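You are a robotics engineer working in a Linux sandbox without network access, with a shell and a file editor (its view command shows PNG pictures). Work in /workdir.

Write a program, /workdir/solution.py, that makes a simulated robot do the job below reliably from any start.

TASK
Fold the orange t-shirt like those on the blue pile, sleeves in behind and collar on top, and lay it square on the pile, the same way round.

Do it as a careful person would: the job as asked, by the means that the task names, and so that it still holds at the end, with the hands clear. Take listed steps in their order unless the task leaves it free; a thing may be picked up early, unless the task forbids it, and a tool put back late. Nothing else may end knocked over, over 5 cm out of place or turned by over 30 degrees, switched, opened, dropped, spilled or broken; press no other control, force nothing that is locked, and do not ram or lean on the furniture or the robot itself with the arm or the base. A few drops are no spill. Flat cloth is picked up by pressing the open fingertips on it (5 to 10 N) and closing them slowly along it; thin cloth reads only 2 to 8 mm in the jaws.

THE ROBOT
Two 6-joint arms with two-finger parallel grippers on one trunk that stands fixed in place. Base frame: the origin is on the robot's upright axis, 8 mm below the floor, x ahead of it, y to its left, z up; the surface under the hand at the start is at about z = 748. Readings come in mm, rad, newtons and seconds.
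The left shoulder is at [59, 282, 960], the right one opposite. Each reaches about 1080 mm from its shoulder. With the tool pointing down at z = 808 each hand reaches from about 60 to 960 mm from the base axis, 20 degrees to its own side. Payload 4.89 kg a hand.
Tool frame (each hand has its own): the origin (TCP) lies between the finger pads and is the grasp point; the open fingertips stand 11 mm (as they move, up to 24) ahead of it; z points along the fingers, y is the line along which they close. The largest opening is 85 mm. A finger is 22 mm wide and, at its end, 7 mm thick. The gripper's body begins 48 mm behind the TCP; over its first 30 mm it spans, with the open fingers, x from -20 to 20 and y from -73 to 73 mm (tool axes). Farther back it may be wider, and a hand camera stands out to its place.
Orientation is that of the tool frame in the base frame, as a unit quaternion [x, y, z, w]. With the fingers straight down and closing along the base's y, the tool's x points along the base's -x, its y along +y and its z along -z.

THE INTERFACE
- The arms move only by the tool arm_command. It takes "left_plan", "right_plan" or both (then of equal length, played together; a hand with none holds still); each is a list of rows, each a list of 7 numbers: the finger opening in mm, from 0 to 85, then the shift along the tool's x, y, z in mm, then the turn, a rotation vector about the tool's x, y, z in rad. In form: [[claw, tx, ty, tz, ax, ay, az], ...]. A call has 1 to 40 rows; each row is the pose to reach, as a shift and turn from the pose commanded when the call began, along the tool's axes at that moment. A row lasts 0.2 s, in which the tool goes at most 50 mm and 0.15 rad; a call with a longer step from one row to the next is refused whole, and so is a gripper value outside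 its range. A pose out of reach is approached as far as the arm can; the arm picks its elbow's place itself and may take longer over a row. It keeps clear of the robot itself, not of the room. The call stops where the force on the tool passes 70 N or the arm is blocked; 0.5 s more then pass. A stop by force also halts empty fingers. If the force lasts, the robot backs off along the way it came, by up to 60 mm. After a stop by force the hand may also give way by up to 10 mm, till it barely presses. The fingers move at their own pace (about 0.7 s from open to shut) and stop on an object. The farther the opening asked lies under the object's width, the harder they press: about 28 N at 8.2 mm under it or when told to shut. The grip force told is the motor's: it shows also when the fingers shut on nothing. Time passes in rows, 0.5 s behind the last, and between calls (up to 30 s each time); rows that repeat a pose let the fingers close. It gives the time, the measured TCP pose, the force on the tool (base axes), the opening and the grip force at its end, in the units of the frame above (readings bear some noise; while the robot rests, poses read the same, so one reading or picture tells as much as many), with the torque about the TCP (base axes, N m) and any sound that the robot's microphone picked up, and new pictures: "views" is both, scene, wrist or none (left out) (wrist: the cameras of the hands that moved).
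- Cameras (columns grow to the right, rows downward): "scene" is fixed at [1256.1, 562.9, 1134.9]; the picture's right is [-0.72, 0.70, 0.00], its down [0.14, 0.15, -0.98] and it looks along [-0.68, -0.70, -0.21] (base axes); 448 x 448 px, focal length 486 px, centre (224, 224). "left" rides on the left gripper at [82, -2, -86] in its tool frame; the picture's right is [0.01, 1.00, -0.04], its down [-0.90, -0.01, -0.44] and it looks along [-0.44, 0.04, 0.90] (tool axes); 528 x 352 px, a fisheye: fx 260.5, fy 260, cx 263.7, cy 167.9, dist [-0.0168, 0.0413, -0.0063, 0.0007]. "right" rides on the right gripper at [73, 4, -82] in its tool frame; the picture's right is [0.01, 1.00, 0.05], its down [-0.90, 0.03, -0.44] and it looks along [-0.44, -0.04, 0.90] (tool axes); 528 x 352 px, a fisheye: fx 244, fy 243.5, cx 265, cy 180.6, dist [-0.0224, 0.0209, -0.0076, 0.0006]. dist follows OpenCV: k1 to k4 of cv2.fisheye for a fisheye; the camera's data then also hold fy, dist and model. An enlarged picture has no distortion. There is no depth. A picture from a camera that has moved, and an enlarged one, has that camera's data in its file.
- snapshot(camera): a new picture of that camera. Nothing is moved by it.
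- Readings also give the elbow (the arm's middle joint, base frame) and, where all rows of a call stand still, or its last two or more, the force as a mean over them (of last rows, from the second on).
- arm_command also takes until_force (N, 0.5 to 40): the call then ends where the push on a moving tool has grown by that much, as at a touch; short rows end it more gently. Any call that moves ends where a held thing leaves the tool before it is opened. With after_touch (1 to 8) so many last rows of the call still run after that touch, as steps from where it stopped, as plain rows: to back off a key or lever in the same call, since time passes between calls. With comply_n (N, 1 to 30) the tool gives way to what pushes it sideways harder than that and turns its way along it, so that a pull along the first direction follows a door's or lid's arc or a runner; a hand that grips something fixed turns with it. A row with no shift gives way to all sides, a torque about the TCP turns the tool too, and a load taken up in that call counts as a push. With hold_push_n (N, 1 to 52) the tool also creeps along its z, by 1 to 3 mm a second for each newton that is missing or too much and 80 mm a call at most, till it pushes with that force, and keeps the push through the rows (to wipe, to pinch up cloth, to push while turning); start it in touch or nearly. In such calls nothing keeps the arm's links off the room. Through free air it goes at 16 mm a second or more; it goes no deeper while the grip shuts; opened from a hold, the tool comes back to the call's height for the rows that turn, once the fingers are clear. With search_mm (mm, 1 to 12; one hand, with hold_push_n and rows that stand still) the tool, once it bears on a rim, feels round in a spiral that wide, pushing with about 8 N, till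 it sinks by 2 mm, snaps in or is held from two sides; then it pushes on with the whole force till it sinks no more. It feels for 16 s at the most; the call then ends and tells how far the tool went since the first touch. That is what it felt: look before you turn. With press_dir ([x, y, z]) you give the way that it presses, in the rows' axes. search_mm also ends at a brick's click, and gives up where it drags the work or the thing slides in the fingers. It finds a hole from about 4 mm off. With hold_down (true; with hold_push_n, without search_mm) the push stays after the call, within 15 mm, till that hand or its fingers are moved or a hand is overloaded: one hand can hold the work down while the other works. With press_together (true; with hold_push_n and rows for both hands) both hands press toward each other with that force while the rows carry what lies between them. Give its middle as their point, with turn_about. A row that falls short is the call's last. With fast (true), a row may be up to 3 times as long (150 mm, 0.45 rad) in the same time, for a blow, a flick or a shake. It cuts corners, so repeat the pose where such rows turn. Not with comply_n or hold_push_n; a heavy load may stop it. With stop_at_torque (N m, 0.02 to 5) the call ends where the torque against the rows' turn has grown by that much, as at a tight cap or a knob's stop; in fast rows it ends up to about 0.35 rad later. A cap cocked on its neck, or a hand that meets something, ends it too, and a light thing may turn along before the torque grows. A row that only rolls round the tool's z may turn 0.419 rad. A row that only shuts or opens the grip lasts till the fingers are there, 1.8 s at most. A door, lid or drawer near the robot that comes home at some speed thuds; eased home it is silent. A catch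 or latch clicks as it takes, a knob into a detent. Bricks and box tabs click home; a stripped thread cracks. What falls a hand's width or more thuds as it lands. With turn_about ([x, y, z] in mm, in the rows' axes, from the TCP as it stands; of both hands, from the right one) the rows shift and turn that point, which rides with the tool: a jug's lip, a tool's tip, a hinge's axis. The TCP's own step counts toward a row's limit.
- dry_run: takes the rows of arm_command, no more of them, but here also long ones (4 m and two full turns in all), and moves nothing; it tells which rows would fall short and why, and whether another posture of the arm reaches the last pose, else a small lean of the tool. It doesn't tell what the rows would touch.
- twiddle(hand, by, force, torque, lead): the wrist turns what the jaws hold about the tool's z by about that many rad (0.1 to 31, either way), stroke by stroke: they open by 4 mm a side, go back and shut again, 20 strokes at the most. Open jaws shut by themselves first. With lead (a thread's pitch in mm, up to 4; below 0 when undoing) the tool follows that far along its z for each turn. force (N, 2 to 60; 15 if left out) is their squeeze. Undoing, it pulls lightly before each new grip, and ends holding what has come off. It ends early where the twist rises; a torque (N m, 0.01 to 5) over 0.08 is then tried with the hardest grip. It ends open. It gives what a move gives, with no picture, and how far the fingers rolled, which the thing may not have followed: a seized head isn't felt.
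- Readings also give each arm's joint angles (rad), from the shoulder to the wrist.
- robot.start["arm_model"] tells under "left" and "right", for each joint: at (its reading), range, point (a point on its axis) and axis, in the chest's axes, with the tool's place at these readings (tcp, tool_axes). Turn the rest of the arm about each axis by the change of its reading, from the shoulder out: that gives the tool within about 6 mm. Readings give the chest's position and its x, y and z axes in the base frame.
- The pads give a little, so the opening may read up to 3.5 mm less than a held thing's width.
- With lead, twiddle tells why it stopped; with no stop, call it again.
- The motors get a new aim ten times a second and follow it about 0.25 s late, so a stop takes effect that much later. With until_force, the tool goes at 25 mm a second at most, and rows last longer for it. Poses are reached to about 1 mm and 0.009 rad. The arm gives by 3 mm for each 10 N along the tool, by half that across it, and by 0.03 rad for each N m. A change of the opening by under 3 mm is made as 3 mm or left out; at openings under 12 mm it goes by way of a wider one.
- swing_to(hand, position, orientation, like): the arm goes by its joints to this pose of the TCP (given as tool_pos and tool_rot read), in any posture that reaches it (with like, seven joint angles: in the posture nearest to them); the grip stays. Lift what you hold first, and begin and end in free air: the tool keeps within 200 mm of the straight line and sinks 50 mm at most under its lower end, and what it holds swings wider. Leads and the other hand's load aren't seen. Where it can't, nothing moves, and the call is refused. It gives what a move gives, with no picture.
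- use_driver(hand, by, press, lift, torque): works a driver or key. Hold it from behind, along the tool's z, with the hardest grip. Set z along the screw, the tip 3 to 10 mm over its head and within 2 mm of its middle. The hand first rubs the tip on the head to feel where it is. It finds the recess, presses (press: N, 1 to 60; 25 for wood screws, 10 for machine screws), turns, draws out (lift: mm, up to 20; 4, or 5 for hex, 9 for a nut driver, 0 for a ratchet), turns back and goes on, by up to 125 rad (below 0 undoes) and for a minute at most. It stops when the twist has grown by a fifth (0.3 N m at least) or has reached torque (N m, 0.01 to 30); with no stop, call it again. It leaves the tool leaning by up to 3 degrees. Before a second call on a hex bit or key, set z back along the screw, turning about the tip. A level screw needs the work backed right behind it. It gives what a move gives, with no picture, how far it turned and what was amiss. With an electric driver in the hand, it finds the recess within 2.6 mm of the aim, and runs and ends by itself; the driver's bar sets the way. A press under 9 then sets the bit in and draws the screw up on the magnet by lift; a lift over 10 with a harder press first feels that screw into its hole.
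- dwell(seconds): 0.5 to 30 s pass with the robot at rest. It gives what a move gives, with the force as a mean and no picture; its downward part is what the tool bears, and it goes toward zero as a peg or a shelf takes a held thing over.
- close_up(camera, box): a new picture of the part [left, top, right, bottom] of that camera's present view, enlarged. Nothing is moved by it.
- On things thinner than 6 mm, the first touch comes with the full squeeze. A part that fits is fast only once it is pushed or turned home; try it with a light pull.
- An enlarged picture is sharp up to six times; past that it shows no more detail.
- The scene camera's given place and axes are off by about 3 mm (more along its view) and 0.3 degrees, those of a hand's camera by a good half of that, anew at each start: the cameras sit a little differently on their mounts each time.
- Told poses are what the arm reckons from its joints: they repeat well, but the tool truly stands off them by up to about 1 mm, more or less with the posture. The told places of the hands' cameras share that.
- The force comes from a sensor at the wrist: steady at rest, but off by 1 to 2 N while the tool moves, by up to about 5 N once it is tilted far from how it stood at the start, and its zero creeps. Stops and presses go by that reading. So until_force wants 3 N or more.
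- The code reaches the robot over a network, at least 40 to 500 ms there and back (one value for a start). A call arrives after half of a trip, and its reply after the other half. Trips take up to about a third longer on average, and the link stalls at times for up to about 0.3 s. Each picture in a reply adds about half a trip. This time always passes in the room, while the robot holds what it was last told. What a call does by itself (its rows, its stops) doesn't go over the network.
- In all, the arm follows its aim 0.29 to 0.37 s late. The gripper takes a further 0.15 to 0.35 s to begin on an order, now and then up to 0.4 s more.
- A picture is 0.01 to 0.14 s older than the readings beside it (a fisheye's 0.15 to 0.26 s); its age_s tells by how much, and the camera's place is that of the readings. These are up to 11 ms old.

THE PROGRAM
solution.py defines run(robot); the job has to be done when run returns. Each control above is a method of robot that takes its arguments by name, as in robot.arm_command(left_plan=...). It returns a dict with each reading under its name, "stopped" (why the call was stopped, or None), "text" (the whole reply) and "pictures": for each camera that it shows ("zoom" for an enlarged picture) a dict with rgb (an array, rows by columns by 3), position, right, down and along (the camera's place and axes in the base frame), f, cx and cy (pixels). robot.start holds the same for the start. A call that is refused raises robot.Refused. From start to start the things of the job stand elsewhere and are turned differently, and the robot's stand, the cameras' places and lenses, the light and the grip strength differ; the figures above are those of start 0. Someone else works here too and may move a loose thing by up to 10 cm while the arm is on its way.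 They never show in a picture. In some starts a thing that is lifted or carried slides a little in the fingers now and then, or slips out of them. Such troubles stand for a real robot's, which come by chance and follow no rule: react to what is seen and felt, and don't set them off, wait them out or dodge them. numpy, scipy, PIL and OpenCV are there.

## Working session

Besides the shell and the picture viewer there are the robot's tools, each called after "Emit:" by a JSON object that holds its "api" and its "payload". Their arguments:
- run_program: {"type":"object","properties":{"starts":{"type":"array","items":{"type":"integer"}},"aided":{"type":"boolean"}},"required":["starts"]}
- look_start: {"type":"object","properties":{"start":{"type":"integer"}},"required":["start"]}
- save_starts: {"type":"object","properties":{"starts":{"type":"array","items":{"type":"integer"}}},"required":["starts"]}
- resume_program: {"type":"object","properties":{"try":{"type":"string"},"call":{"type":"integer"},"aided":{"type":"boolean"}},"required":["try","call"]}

Start 0 reads:
t: 0.0
left_tool_pos: [653.4, 282.1, 962.1]
left_tool_rot: [0.0, 1.0, 0.0, 0.0]
left_ft_force: [0.0, 0.0, 0.0]
left_moment: [0.0, 0.0, 0.0]
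left_opening: 85.1
left_finger_force: 0.1
left_joint angles: [0.007, 0.328, 0.0, 1.66, 1.986, 1.571, 0.007]
left_elbow: [195.9, 411.9, 1362.0]
right_tool_pos: [652.8, -281.9, 1068.0]
right_tool_rot: [0.0, 1.0, 0.0, 0.0]
right_ft_force: [0.0, 0.0, 0.0]
right_moment: [0.0, 0.0, 0.0]
right_opening: 85.1
right_finger_force: 0.1
right_joint angles: [0.005, 0.253, 0.0, 1.475, 1.728, 1.571, 0.007]
right_elbow: [166.1, -412.0, 1371.0]
chest position: [-0.5, 0.1, 959.9]
chest axes: [[1.0, 0.001, 0.0], [-0.001, 1.0, 0.0], [0.0, 0.0, 1.0]]
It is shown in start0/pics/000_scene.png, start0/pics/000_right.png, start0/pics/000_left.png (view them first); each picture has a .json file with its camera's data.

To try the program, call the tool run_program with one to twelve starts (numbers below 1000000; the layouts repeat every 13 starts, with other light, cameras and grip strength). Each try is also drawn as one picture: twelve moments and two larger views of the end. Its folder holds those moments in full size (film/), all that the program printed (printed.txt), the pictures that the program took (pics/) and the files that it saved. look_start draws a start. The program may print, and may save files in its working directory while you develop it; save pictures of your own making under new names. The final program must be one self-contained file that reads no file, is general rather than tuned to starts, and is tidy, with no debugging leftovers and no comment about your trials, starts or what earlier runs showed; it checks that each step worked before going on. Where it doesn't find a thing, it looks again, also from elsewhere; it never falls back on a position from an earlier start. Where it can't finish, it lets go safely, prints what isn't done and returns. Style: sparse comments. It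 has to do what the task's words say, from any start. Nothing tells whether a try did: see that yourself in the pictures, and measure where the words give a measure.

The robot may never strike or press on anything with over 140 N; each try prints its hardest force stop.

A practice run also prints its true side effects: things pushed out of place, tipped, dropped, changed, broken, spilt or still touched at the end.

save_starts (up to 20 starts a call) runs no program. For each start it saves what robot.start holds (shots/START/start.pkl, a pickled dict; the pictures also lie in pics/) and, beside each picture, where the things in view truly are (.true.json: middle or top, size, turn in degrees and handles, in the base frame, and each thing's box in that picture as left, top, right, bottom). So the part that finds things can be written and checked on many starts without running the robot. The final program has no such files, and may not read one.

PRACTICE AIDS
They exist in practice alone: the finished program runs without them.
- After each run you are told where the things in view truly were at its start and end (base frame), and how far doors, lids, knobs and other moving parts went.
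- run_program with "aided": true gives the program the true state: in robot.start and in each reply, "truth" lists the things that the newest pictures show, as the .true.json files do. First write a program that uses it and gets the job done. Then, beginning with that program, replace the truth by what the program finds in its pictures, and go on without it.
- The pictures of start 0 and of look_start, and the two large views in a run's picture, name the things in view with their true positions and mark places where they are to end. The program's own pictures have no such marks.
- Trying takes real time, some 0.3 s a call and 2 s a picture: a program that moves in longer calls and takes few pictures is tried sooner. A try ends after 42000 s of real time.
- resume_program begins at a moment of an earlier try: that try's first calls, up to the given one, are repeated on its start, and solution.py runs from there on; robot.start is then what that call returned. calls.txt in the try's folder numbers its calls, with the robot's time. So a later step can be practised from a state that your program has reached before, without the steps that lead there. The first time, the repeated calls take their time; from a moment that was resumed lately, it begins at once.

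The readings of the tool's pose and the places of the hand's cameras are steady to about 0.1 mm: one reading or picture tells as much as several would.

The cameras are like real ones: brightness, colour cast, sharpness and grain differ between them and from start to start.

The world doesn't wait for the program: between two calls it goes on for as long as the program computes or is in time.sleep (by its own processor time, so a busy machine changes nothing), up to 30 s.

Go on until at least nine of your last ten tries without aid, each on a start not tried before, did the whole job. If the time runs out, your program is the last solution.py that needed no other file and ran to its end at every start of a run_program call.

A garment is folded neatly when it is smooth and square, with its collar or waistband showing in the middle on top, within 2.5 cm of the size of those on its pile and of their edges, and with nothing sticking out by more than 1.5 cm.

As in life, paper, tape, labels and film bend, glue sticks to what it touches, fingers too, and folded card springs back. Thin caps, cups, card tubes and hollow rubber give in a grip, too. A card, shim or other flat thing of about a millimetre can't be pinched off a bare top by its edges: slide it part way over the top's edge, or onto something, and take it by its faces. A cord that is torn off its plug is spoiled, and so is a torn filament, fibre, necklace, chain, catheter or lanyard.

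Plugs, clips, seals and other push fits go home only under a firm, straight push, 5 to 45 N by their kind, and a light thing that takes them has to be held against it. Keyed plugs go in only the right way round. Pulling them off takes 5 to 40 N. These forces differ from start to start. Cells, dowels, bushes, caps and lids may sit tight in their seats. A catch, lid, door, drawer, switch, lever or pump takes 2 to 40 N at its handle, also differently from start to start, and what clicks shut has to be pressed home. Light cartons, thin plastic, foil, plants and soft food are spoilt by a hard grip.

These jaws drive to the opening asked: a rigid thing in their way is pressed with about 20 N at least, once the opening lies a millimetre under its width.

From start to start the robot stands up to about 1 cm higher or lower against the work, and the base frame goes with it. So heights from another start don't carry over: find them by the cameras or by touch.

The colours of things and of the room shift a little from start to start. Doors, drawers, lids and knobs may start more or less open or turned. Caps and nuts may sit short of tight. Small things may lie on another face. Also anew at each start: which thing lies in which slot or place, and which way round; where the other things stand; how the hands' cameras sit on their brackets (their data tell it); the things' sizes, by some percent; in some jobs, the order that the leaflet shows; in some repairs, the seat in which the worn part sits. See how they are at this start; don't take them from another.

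```bash
cd /workdir && ls -laR . | head -50 && cat start0/pics/*.json && nproc && python3 -V
```

```text
.:
total 16
drwxr-xr-x  4 agent agent 4096 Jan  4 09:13 .
drwxr-xr-x 22 root  root  4096 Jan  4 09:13 ..
drwxr-xr-x  2 agent agent 4096 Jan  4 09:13 pics
drwxr-xr-x  3 agent agent 4096 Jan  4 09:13 start0

./pics:
total 8
drwxr-xr-x 2 agent agent 4096 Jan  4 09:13 .
drwxr-xr-x 4 agent agent 4096 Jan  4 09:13 ..

./start0:
total 12
drwxr-xr-x 3 agent agent 4096 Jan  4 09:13 .
drwxr-xr-x 4 agent agent 4096 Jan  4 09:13 ..
drwxr-xr-x 2 agent agent 4096 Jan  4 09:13 pics

./start0/pics:
total 828
drwxr-xr-x 2 agent agent   4096 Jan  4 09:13 .
drwxr-xr-x 3 agent agent   4096 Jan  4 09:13 ..
-rw-r--r-- 1 agent agent    274 Jan  1  1970 000_left.json
-rw-r--r-- 1 agent agent 293442 Jan  1  1970 000_left.png
-rw-r--r-- 1 agent agent    274 Jan  1  1970 000_right.json
-rw-r--r-- 1 agent agent 230304 Jan  1  1970 000_right.png
-rw-r--r-- 1 agent agent    195 Jan  1  1970 000_scene.json
-rw-r--r-- 1 agent agent 296977 Jan  1  1970 000_scene.png
{"position": [570.4, 279.1, 1048.2], "right": [-0.0116, 0.9992, 0.0373], "down": [0.8993, -0.0059, 0.4374], "along": [0.4374, 0.0386, -0.8985], "f": 260.5, "cx": 263.7, "cy": 167.9, "fy": 260.0, "dist": [-0.0168, 0.0413, -0.0063, 0.0007], "model": "fisheye", "age_s": 0.222}{"position": [580.5, -278.1, 1149.7], "right": [-0.0071, 0.9985, -0.0538], "down": [0.8987, 0.03, 0.4377], "along": [0.4387, -0.0452, -0.8976], "f": 244.0, "cx": 265.0, "cy": 180.6, "fy": 243.5, "dist": [-0.0224, 0.0209, -0.0076, 0.0006], "model": "fisheye", "age_s": 0.231}{"position": [1256.1, 562.9, 1134.9], "right": [-0.718, 0.6961, 0.0], "down": [0.1439, 0.1485, -0.9784], "along": [-0.681, -0.7025, -0.2068], "f": 485.9, "cx": 224.0, "cy": 224.0, "age_s": 0.094}2
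Python 3.13.15
```

View /workdir/start0/pics/000_scene.png

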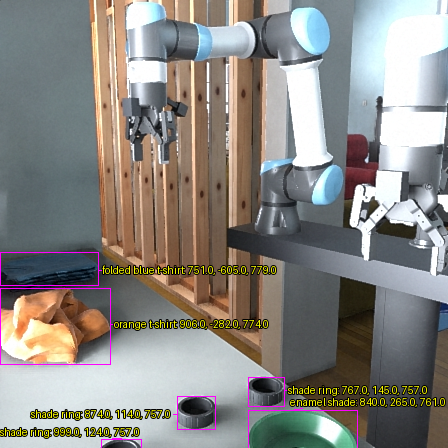

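View /workdir/start0/pics/000_right.png

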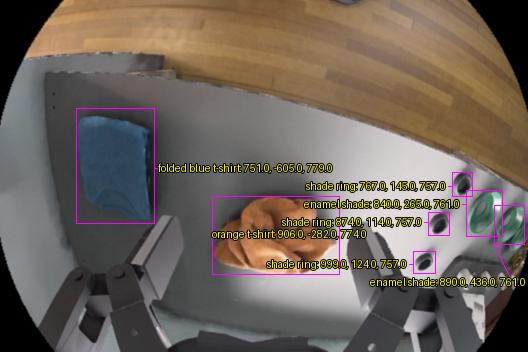

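View /workdir/start0/pics/000_left.png

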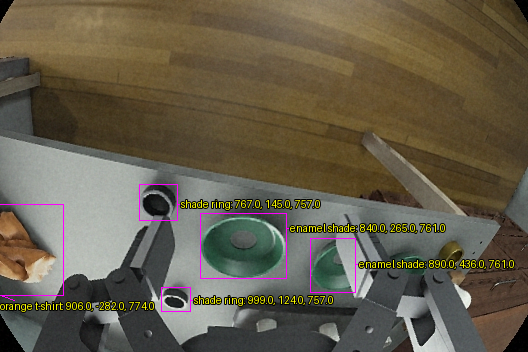

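Emit:
{"api": "save_starts", "payload": {"starts": [0,1,2,3,4,5,6,7,8,9,10,11,12]}}

```text
shots/0: start.pkl, pics/000_scene.true.json, pics/000_right.true.json, pics/000_left.true.json
shots/1: start.pkl, pics/000_scene.true.json, pics/000_right.true.json, pics/000_left.true.json
shots/2: start.pkl, pics/000_scene.true.json, pics/000_right.true.json, pics/000_left.true.json
shots/3: start.pkl, pics/000_scene.true.json, pics/000_right.true.json, pics/000_left.true.json
shots/4: start.pkl, pics/000_scene.true.json, pics/000_right.true.json, pics/000_left.true.json
shots/5: start.pkl, pics/000_scene.true.json, pics/000_right.true.json, pics/000_left.true.json
shots/6: start.pkl, pics/000_scene.true.json, pics/000_right.true.json, pics/000_left.true.json
shots/7: start.pkl, pics/000_scene.true.json, pics/000_right.true.json, pics/000_left.true.json
shots/8: start.pkl, pics/000_scene.true.json, pics/000_right.true.json, pics/000_left.true.json
shots/9: start.pkl, pics/000_scene.true.json, pics/000_right.true.json, pics/000_left.true.json
shots/10: start.pkl, pics/000_scene.true.json, pics/000_right.true.json, pics/000_left.true.json
shots/11: start.pkl, pics/000_scene.true.json, pics/000_right.true.json, pics/000_left.true.json
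shots/12: start.pkl, pics/000_scene.true.json, pics/000_right.true.json, pics/000_left.true.json
```

Emit:
{"api": "look_start", "payload": {"start": 1}}

```text
t: 0.0
left_tool_pos: [560.0, 19.2, 1040.0]
left_tool_rot: [0.001, 1.0, 0.0, 0.0]
left_ft_force: [0.0, 0.0, 0.0]
left_moment: [0.0, 0.0, 0.0]
left_opening: 85.2
left_finger_force: 0.0
left_joint angles: [0.464, 0.342, 0.0, 1.431, 1.773, 1.571, 0.463]
left_elbow: [184.0, 350.2, 1360.1]
right_tool_pos: [531.8, -437.4, 1032.2]
right_tool_rot: [0.0, 1.0, 0.001, 0.0]
right_ft_force: [0.0, 0.0, 0.0]
right_moment: [0.0, 0.0, 0.0]
right_opening: 85.2
right_finger_force: 0.0
right_joint angles: [-0.325, -0.056, 0.0, 1.911, 1.855, 1.569, -0.325]
right_elbow: [40.0, -406.1, 1383.9]
chest position: [-0.0, -0.0, 960.0]
chest axes: [[1.0, 0.0, 0.0], [0.0, 1.0, 0.0], [0.0, 0.0, 1.0]]
pictures: runs/002_start1/pics/000_scene.png, runs/002_start1/pics/000_right.png, runs/002_start1/pics/000_left.png
```

```bash
cd /workdir && cat shots/0/pics/000_right.true.json; echo; python3 -c "
import pickle
d=pickle.load(open('shots/0/start.pkl','rb'))
for k,v in d.items():
    if k=='pictures':
        for c,p in v.items(): print(c,{kk:(vv if kk!='rgb' else (vv.shape,vv.dtype)) for kk,vv in p.items()})
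    else: print(k,repr(v))
"; pip list 2>/dev/null; free -g; which gcc g++ cc clang
```

```text
{"time_s": 0.0, "things": [{"name": "orange t-shirt", "centre": [906.0, -282.0, 774.0], "corners": [[979.0, -194.0, 756.0], [817.0, -206.0, 753.0], [818.0, -330.0, 779.0], [962.0, -404.0, 755.0]], "top_z": 821.0, "own_corners": [[920.0, -295.0, 749.0], [911.0, -229.0, 749.0], [904.0, -187.0, 753.0], [938.0, -375.0, 749.0]], "lies_open": 0.24, "neck": [950.0, -176.0, 749.0], "box": [212, 196, 339, 274]}, {"name": "shade ring", "centre": [767.0, 145.0, 757.0], "size": [51.0, 51.0, 18.0], "yaw": 34.0, "tilt": 0, "foot_top_z": [748.0, 766.0], "box": [452, 172, 472, 196]}, {"name": "enamel shade", "centre": [840.0, 265.0, 761.0], "size": [125.0, 125.0, 26.0], "yaw": -52.0, "tilt": 0, "foot_top_z": [748.0, 774.0], "box": [466, 190, 502, 236]}, {"name": "shade ring", "centre": [874.0, 114.0, 757.0], "size": [51.0, 51.0, 18.0], "yaw": -17.0, "tilt": 0, "foot_top_z": [748.0, 766.0], "box": [428, 212, 449, 235]}, {"name": "enamel shade", "centre": [890.0, 436.0, 761.0], "size": [125.0, 125.0, 26.0], "yaw": -10.0, "tilt": 0, "foot_top_z": [748.0, 774.0], "box": [494, 205, 524, 244]}, {"name": "shade ring", "centre": [999.0, 124.0, 757.0], "size": [51.0, 51.0, 18.0], "yaw": -46.0, "tilt": 0, "foot_top_z": [748.0, 766.0], "box": [413, 251, 435, 273]}, {"name": "folded blue t-shirt", "centre": [751.0, -605.0, 779.0], "size": [189.0, 229.0, 21.0], "yaw": -101.0, "tilt": 0, "foot_top_z": [769.0, 789.0], "box": [76, 108, 154, 223]}]}
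stopped None
text 't: 0.0\nleft_tool_pos: [653.4, 282.1, 962.1]\nleft_tool_rot: [0.0, 1.0, 0.0, 0.0]\nleft_ft_force: [0.0, 0.0, 0.0]\nleft_moment: [0.0, 0.0, 0.0]\nleft_opening: 85.1\nleft_finger_force: 0.1\nleft_joint angles: [0.007, 0.328, 0.0, 1.66, 1.986, 1.571, 0.007]\nleft_elbow: [195.9, 411.9, 1362.0]\nright_tool_pos: [652.8, -281.9, 1068.0]\nright_tool_rot: [0.0, 1.0, 0.0, 0.0]\nright_ft_force: [0.0, 0.0, 0.0]\nright_moment: [0.0, 0.0, 0.0]\nright_opening: 85.1\nright_finger_force: 0.1\nright_joint angles: [0.005, 0.253, 0.0, 1.475, 1.728, 1.571, 0.007]\nright_elbow: [166.1, -412.0, 1371.0]\nchest position: [-0.5, 0.1, 959.9]\nchest axes: [[1.0, 0.001, 0.0], [-0.001, 1.0, 0.0], [0.0, 0.0, 1.0]]'
t 0.0
left_tool_pos [653.4, 282.1, 962.1]
left_tool_rot [0.0, 1.0, 0.0, 0.0]
left_ft_force [0.0, 0.0, 0.0]
left_moment [0.0, 0.0, 0.0]
left_opening 85.1
left_finger_force 0.1
left_joint angles [0.007, 0.328, 0.0, 1.66, 1.986, 1.571, 0.007]
left_elbow [195.9, 411.9, 1362.0]
right_tool_pos [652.8, -281.9, 1068.0]
right_tool_rot [0.0, 1.0, 0.0, 0.0]
right_ft_force [0.0, 0.0, 0.0]
right_moment [0.0, 0.0, 0.0]
right_opening 85.1
right_finger_force 0.1
right_joint angles [0.005, 0.253, 0.0, 1.475, 1.728, 1.571, 0.007]
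right_elbow [166.1, -412.0, 1371.0]
chest position [-0.5, 0.1, 959.9]
chest axes [[1.0, 0.001, 0.0], [-0.001, 1.0, 0.0], [0.0, 0.0, 1.0]]
scene {'position': array([1256.1,  562.9, 1134.9]), 'right': array([-0.718 ,  0.6961,  0.    ]), 'down': array([ 0.1439,  0.1485, -0.9784]), 'along': array([-0.681 , -0.7025, -0.2068]), 'f': 485.9, 'cx': 224.0, 'cy': 224.0, 'age_s': 0.094, 'rgb': ((448, 448, 3), dtype('uint8'))}
right {'position': array([ 580.5, -278.1, 1149.7]), 'right': array([-0.0071,  0.9985, -0.0538]), 'down': array([0.8987, 0.03  , 0.4377]), 'along': array([ 0.4387, -0.0452, -0.8976]), 'f': 244.0, 'cx': 265.0, 'cy': 180.6, 'fy': 243.5, 'dist': array([-0.0224,  0.0209, -0.0076,  0.0006]), 'model': 'fisheye', 'age_s': 0.231, 'rgb': ((352, 528, 3), dtype('uint8'))}
left {'position': array([ 570.4,  279.1, 1048.2]), 'right': array([-0.0116,  0.9992,  0.0373]), 'down': array([ 0.8993, -0.0059,  0.4374]), 'along': array([ 0.4374,  0.0386, -0.8985]), 'f': 260.5, 'cx': 263.7, 'cy': 167.9, 'fy': 260.0, 'dist': array([-0.0168,  0.0413, -0.0063,  0.0007]), 'model': 'fisheye', 'age_s': 0.222, 'rgb': ((352, 528, 3), dtype('uint8'))}
arm_model {'left': {'at': [0.00785, 0.32725, 0.0, 1.65894, 1.98601, 1.57045, 0.00768], 'range': [[-2.96706, 2.96706], [-1.65806, 1.95477], [0.0, 0.0], [0.03491, 2.86234], [-1.15192, 4.76475], [-2.96706, 2.96706], [-3.05433, 3.05433]], 'point': [[60.0, 420.0, 0.0], [58.9, 282.0, 0.0], [58.9, 282.0, 0.0], [196.6, 411.9, 402.4], [555.2, 409.1, 244.2], [554.2, 282.1, 244.2], [654.2, 281.3, 144.2]], 'axis': [[0.0, 0.0, -1.0], [0.0078, 1.0, 0.0], [0.0, 0.0, 0.0], [0.0078, 1.0, 0.0], [-0.0078, -1.0, 0.0], [1.0, -0.0078, -0.0003], [0.0003, 0.0003, 1.0]], 'slides': [False, False, False, False, False, False, False], 'tcp': [654.1, 281.3, 2.1], 'tool_axes':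 [[-1.0, 0.0003, 0.0003], [0.0003, 1.0, -0.0003], [-0.0003, -0.0003, -1.0]]}, 'right': {'at': [0.00576, 0.25325, 0.0, 1.47515, 1.72875, 1.5708, 0.00663], 'range': [[-2.96706, 2.96706], [-1.65806, 1.95477], [0.0, 0.0], [0.03491, 2.86234], [-1.15192, 4.76475], [-2.96706, 2.96706], [-3.05433, 3.05433]], 'point': [[60.0, -420.0, 0.0], [59.2, -282.0, 0.0], [59.2, -282.0, 0.0], [166.4, -412.4, 411.5], [553.5, -410.2, 349.9], [552.8, -283.2, 349.9], [652.9, -282.6, 250.0]], 'axis': [[0.0, 0.0, 1.0], [-0.0057, 1.0, 0.0], [0.0, 0.0, 0.0], [-0.0057, 1.0, 0.0], [0.0057, -1.0, 0.0], [-1.0, -0.0057, -0.0003], [0.0003, 0.0, -1.0]], 'slides': [False, False, False, False, False, False, False], 'tcp': [652.9, -282.6, 107.9], 'tool_axes': [[-1.0, 0.001, -0.0003], [0.001, 1.0, 0.0], [0.0003, 0.0, -1.0]]}}
               total        used        free      shared  buff/cache   available
Mem:               3           0           3           0           0           3
Swap:              0           0           0which: no gcc in (/usr/local/sbin:/usr/local/bin:/usr/sbin:/usr/bin:/sbin:/bin)
which: no g++ in (/usr/local/sbin:/usr/local/bin:/usr/sbin:/usr/bin:/sbin:/bin)
which: no cc in (/usr/local/sbin:/usr/local/bin:/usr/sbin:/usr/bin:/sbin:/bin)
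which: no clang in (/usr/local/sbin:/usr/local/bin:/usr/sbin:/usr/bin:/sbin:/bin)
```

```bash
cd /workdir && python3 -c "
from PIL import Image
import json
for part,ids in enumerate([range(0,4),range(4,8),range(8,13)]):
    W=Image.new('RGB',(352+528*2,352*len(ids)))
    for j,i in enumerate(ids):
        W.paste(Image.open(f'shots/{i}/pics/000_scene.png').resize((352,352)),(0,352*j))
        W.paste(Image.open(f'shots/{i}/pics/000_right.png'),(352,352*j))
        W.paste(Image.open(f'shots/{i}/pics/000_left.png'),(352+528,352*j))
    W.save(f'pics/all{part}.png')
import pickle
for i in range(13):
    d=pickle.load(open(f'shots/{i}/start.pkl','rb'))
    print(i,d['left_tool_pos'],d['right_tool_pos'],d['pictures']['scene']['position'])
    seen={}
    for c in ['scene','left','right']:
        t=json.load(open(f'shots/{i}/pics/000_{c}.true.json'))
        for o in (t if isinstance(t,list) else t.get('things',t)):
            if 'shirt' in str(o): seen[o['name']]={k:v for k,v in o.items() if k not in('box',)}
    for v in seen.values(): print('   ',v)
"
```

```text
0 [653.4, 282.1, 962.1] [652.8, -281.9, 1068.0] [1256.1  562.9 1134.9]
    {'name': 'orange t-shirt', 'centre': [906.0, -282.0, 774.0], 'corners': [[979.0, -194.0, 756.0], [817.0, -206.0, 753.0], [818.0, -330.0, 779.0], [962.0, -404.0, 755.0]], 'top_z': 821.0, 'own_corners': [[920.0, -295.0, 749.0], [911.0, -229.0, 749.0], [904.0, -187.0, 753.0], [938.0, -375.0, 749.0]], 'lies_open': 0.24, 'neck': [950.0, -176.0, 749.0]}
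    {'name': 'folded blue t-shirt', 'centre': [751.0, -605.0, 779.0], 'size': [189.0, 229.0, 21.0], 'yaw': -101.0, 'tilt': 0, 'foot_top_z': [769.0, 789.0]}
1 [560.0, 19.2, 1040.0] [531.8, -437.4, 1032.2] [1331.7 -287.3 1157.8]
    {'name': 'orange t-shirt', 'centre': [824.0, -247.0, 760.0], 'corners': [[929.0, -201.0, 742.0], [778.0, -140.0, 740.0], [723.0, -251.0, 766.0], [820.0, -382.0, 742.0]], 'top_z': 808.0, 'own_corners': [[830.0, -265.0, 736.0], [852.0, -202.0, 736.0], [864.0, -162.0, 740.0], [811.0, -345.0, 736.0]], 'lies_open': 0.24, 'neck': [910.0, -172.0, 736.0]}
    {'name': 'folded blue t-shirt', 'centre': [594.0, -552.0, 745.0], 'size': [189.0, 229.0, 21.0], 'yaw': -133.0, 'tilt': 0, 'foot_top_z': [732.0, 757.0]}
2 [457.0, 489.7, 1040.3] [555.4, -74.9, 1093.4] [ 170.8  929.7 1126.7]
    {'name': 'orange t-shirt', 'centre': [771.0, 229.0, 768.0], 'corners': [[740.0, 340.0, 750.0], [658.0, 199.0, 748.0], [760.0, 129.0, 774.0], [903.0, 206.0, 750.0]], 'top_z': 816.0, 'own_corners': [[789.0, 233.0, 744.0], [730.0, 263.0, 744.0], [692.0, 282.0, 748.0], [866.0, 203.0, 743.0]], 'lies_open': 0.24, 'neck': [708.0, 326.0, 744.0]}
3 [617.2, 262.9, 1109.0] [536.7, -162.4, 1040.7] [ 891.7  728.3 1093.9]
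    {'name': 'orange t-shirt', 'centre': [759.0, 43.0, 773.0], 'corners': [[757.0, 158.0, 755.0], [642.0, 42.0, 752.0], [725.0, -51.0, 778.0], [882.0, -11.0, 754.0]], 'top_z': 820.0, 'own_corners': [[778.0, 43.0, 748.0], [728.0, 87.0, 748.0], [695.0, 114.0, 752.0], [845.0, -5.0, 748.0]], 'lies_open': 0.24, 'neck': [722.0, 152.0, 748.0]}
    {'name': 'folded blue t-shirt', 'centre': [857.0, -299.0, 757.0], 'size': [189.0, 229.0, 21.0], 'yaw': -81.0, 'tilt': 0, 'foot_top_z': [745.0, 769.0]}
4 [595.8, 112.1, 1004.2] [547.7, -335.6, 1008.7] [1152.7  378.7 1205. ]
    {'name': 'orange t-shirt', 'centre': [850.0, -173.0, 771.0], 'corners': [[873.0, -60.0, 753.0], [736.0, -149.0, 751.0], [796.0, -257.0, 777.0], [958.0, -253.0, 753.0]], 'top_z': 818.0, 'own_corners': [[869.0, -177.0, 747.0], [829.0, -124.0, 747.0], [803.0, -90.0, 751.0], [924.0, -239.0, 746.0]], 'lies_open': 0.24, 'neck': [838.0, -58.0, 747.0]}
    {'name': 'folded blue t-shirt', 'centre': [752.0, -506.0, 755.0], 'size': [189.0, 229.0, 21.0], 'yaw': -97.0, 'tilt': 0, 'foot_top_z': [743.0, 768.0]}
5 [560.5, 2.5, 1026.8] [589.4, -439.9, 1100.7] [1046.4  365.9 1083.9]
    {'name': 'orange t-shirt', 'centre': [846.0, -219.0, 767.0], 'corners': [[780.0, -122.0, 747.0], [749.0, -242.0, 772.0], [869.0, -352.0, 749.0], [940.0, -153.0, 749.0]], 'top_z': 814.0, 'own_corners': [[856.0, -235.0, 742.0], [865.0, -169.0, 743.0], [870.0, -127.0, 747.0], [853.0, -317.0, 742.0]], 'lies_open': 0.24, 'neck': [917.0, -128.0, 743.0]}
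    {'name': 'folded blue t-shirt', 'centre': [688.0, -608.0, 751.0], 'size': [189.0, 229.0, 21.0], 'yaw': -106.0, 'tilt': 0, 'foot_top_z': [739.0, 764.0]}
6 [516.0, 219.0, 1091.9] [617.6, -308.8, 1078.7] [ 261.3  617.7 1095.5]
    {'name': 'orange t-shirt', 'centre': [749.0, 13.0, 767.0], 'corners': [[819.0, 103.0, 749.0], [657.0, 85.0, 747.0], [658.0, -33.0, 764.0], [810.0, -107.0, 749.0]], 'top_z': 815.0, 'own_corners': [[763.0, 0.0, 743.0], [752.0, 66.0, 743.0], [744.0, 107.0, 747.0], [785.0, -79.0, 742.0]], 'lies_open': 0.24, 'neck': [789.0, 120.0, 743.0]}
    {'name': 'folded blue t-shirt', 'centre': [724.0, -384.0, 751.0], 'size': [189.0, 229.0, 21.0], 'yaw': -100.0, 'tilt': 0, 'foot_top_z': [739.0, 764.0]}
7 [662.3, 297.7, 1056.7] [541.3, -145.1, 1049.2] [1041.5  690.3 1110.3]
    {'name': 'orange t-shirt', 'centre': [786.0, 75.0, 775.0], 'corners': [[813.0, 187.0, 757.0], [673.0, 103.0, 754.0], [722.0, -4.0, 772.0], [891.0, -9.0, 756.0]], 'top_z': 822.0, 'own_corners': [[804.0, 70.0, 750.0], [767.0, 125.0, 750.0], [742.0, 159.0, 754.0], [857.0, 6.0, 750.0]], 'lies_open': 0.24, 'neck': [778.0, 190.0, 750.0]}
    {'name': 'folded blue t-shirt', 'centre': [834.0, -314.0, 780.0], 'size': [189.0, 229.0, 21.0], 'yaw': -82.0, 'tilt': 0, 'foot_top_z': [770.0, 790.0]}
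8 [650.1, 395.2, 1060.4] [608.6, -172.2, 1029.7] [ 523.4 -602.3 1133.2]
    {'name': 'orange t-shirt', 'centre': [782.0, -23.0, 759.0], 'corners': [[678.0, 30.0, 739.0], [707.0, -90.0, 764.0], [865.0, -129.0, 741.0], [833.0, 79.0, 741.0]], 'top_z': 806.0, 'own_corners': [[798.0, -33.0, 734.0], [774.0, 30.0, 735.0], [758.0, 69.0, 739.0], [835.0, -106.0, 734.0]], 'lies_open': 0.24, 'neck': [800.0, 90.0, 735.0]}
    {'name': 'folded blue t-shirt', 'centre': [878.0, -336.0, 743.0], 'size': [189.0, 229.0, 21.0], 'yaw': -81.0, 'tilt': 0, 'foot_top_z': [731.0, 756.0]}
9 [361.7, 489.7, 1035.1] [560.4, 8.0, 1037.6] [ 720.7 -415.5 1153.7]
    {'name': 'orange t-shirt', 'centre': [767.0, 367.0, 761.0], 'corners': [[759.0, 481.0, 743.0], [651.0, 359.0, 740.0], [738.0, 271.0, 766.0], [893.0, 318.0, 742.0]], 'top_z': 808.0, 'own_corners': [[786.0, 367.0, 736.0], [734.0, 408.0, 736.0], [700.0, 434.0, 740.0], [856.0, 323.0, 736.0]], 'lies_open': 0.24, 'neck': [725.0, 474.0, 736.0]}
    {'name': 'folded blue t-shirt', 'centre': [900.0, 49.0, 766.0], 'size': [189.0, 229.0, 21.0], 'yaw': -58.0, 'tilt': 0, 'foot_top_z': [756.0, 776.0]}
10 [621.3, 140.6, 1023.9] [652.9, -282.0, 1023.6] [1134.3 -628.3 1190.3]
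    {'name': 'orange t-shirt', 'centre': [835.0, -235.0, 774.0], 'corners': [[868.0, -125.0, 756.0], [724.0, -200.0, 754.0], [773.0, -314.0, 780.0], [935.0, -325.0, 756.0]], 'top_z': 822.0, 'own_corners': [[853.0, -242.0, 750.0], [819.0, -184.0, 750.0], [797.0, -148.0, 754.0], [902.0, -308.0, 749.0]], 'lies_open': 0.24, 'neck': [834.0, -120.0, 750.0]}
    {'name': 'folded blue t-shirt', 'centre': [772.0, -547.0, 758.0], 'size': [189.0, 229.0, 21.0], 'yaw': -103.0, 'tilt': 0, 'foot_top_z': [746.0, 771.0]}
11 [602.1, 124.7, 994.1] [484.6, -360.5, 1076.6] [ 943.   565.5 1164.6]
    {'name': 'orange t-shirt', 'centre': [828.0, -228.0, 756.0], 'corners': [[837.0, -114.0, 738.0], [711.0, -218.0, 736.0], [784.0, -319.0, 761.0], [944.0, -296.0, 738.0]], 'top_z': 803.0, 'own_corners': [[847.0, -231.0, 731.0], [801.0, -182.0, 732.0], [772.0, -152.0, 736.0], [909.0, -286.0, 731.0]], 'lies_open': 0.24, 'neck': [802.0, -116.0, 732.0]}
12 [551.9, 97.2, 1063.5] [503.6, -503.5, 1062.4] [1206.   800.7 1222.5]
    {'name': 'orange t-shirt', 'centre': [913.0, -240.0, 761.0], 'corners': [[981.0, -148.0, 743.0], [819.0, -170.0, 741.0], [828.0, -294.0, 767.0], [977.0, -359.0, 743.0]], 'top_z': 808.0, 'own_corners': [[928.0, -253.0, 737.0], [914.0, -187.0, 737.0], [905.0, -146.0, 741.0], [951.0, -331.0, 736.0]], 'lies_open': 0.24, 'neck': [950.0, -132.0, 737.0]}
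    {'name': 'folded blue t-shirt', 'centre': [754.0, -624.0, 745.0], 'size': [189.0, 229.0, 21.0], 'yaw': -101.0, 'tilt': 0, 'foot_top_z': [733.0, 758.0]}
```

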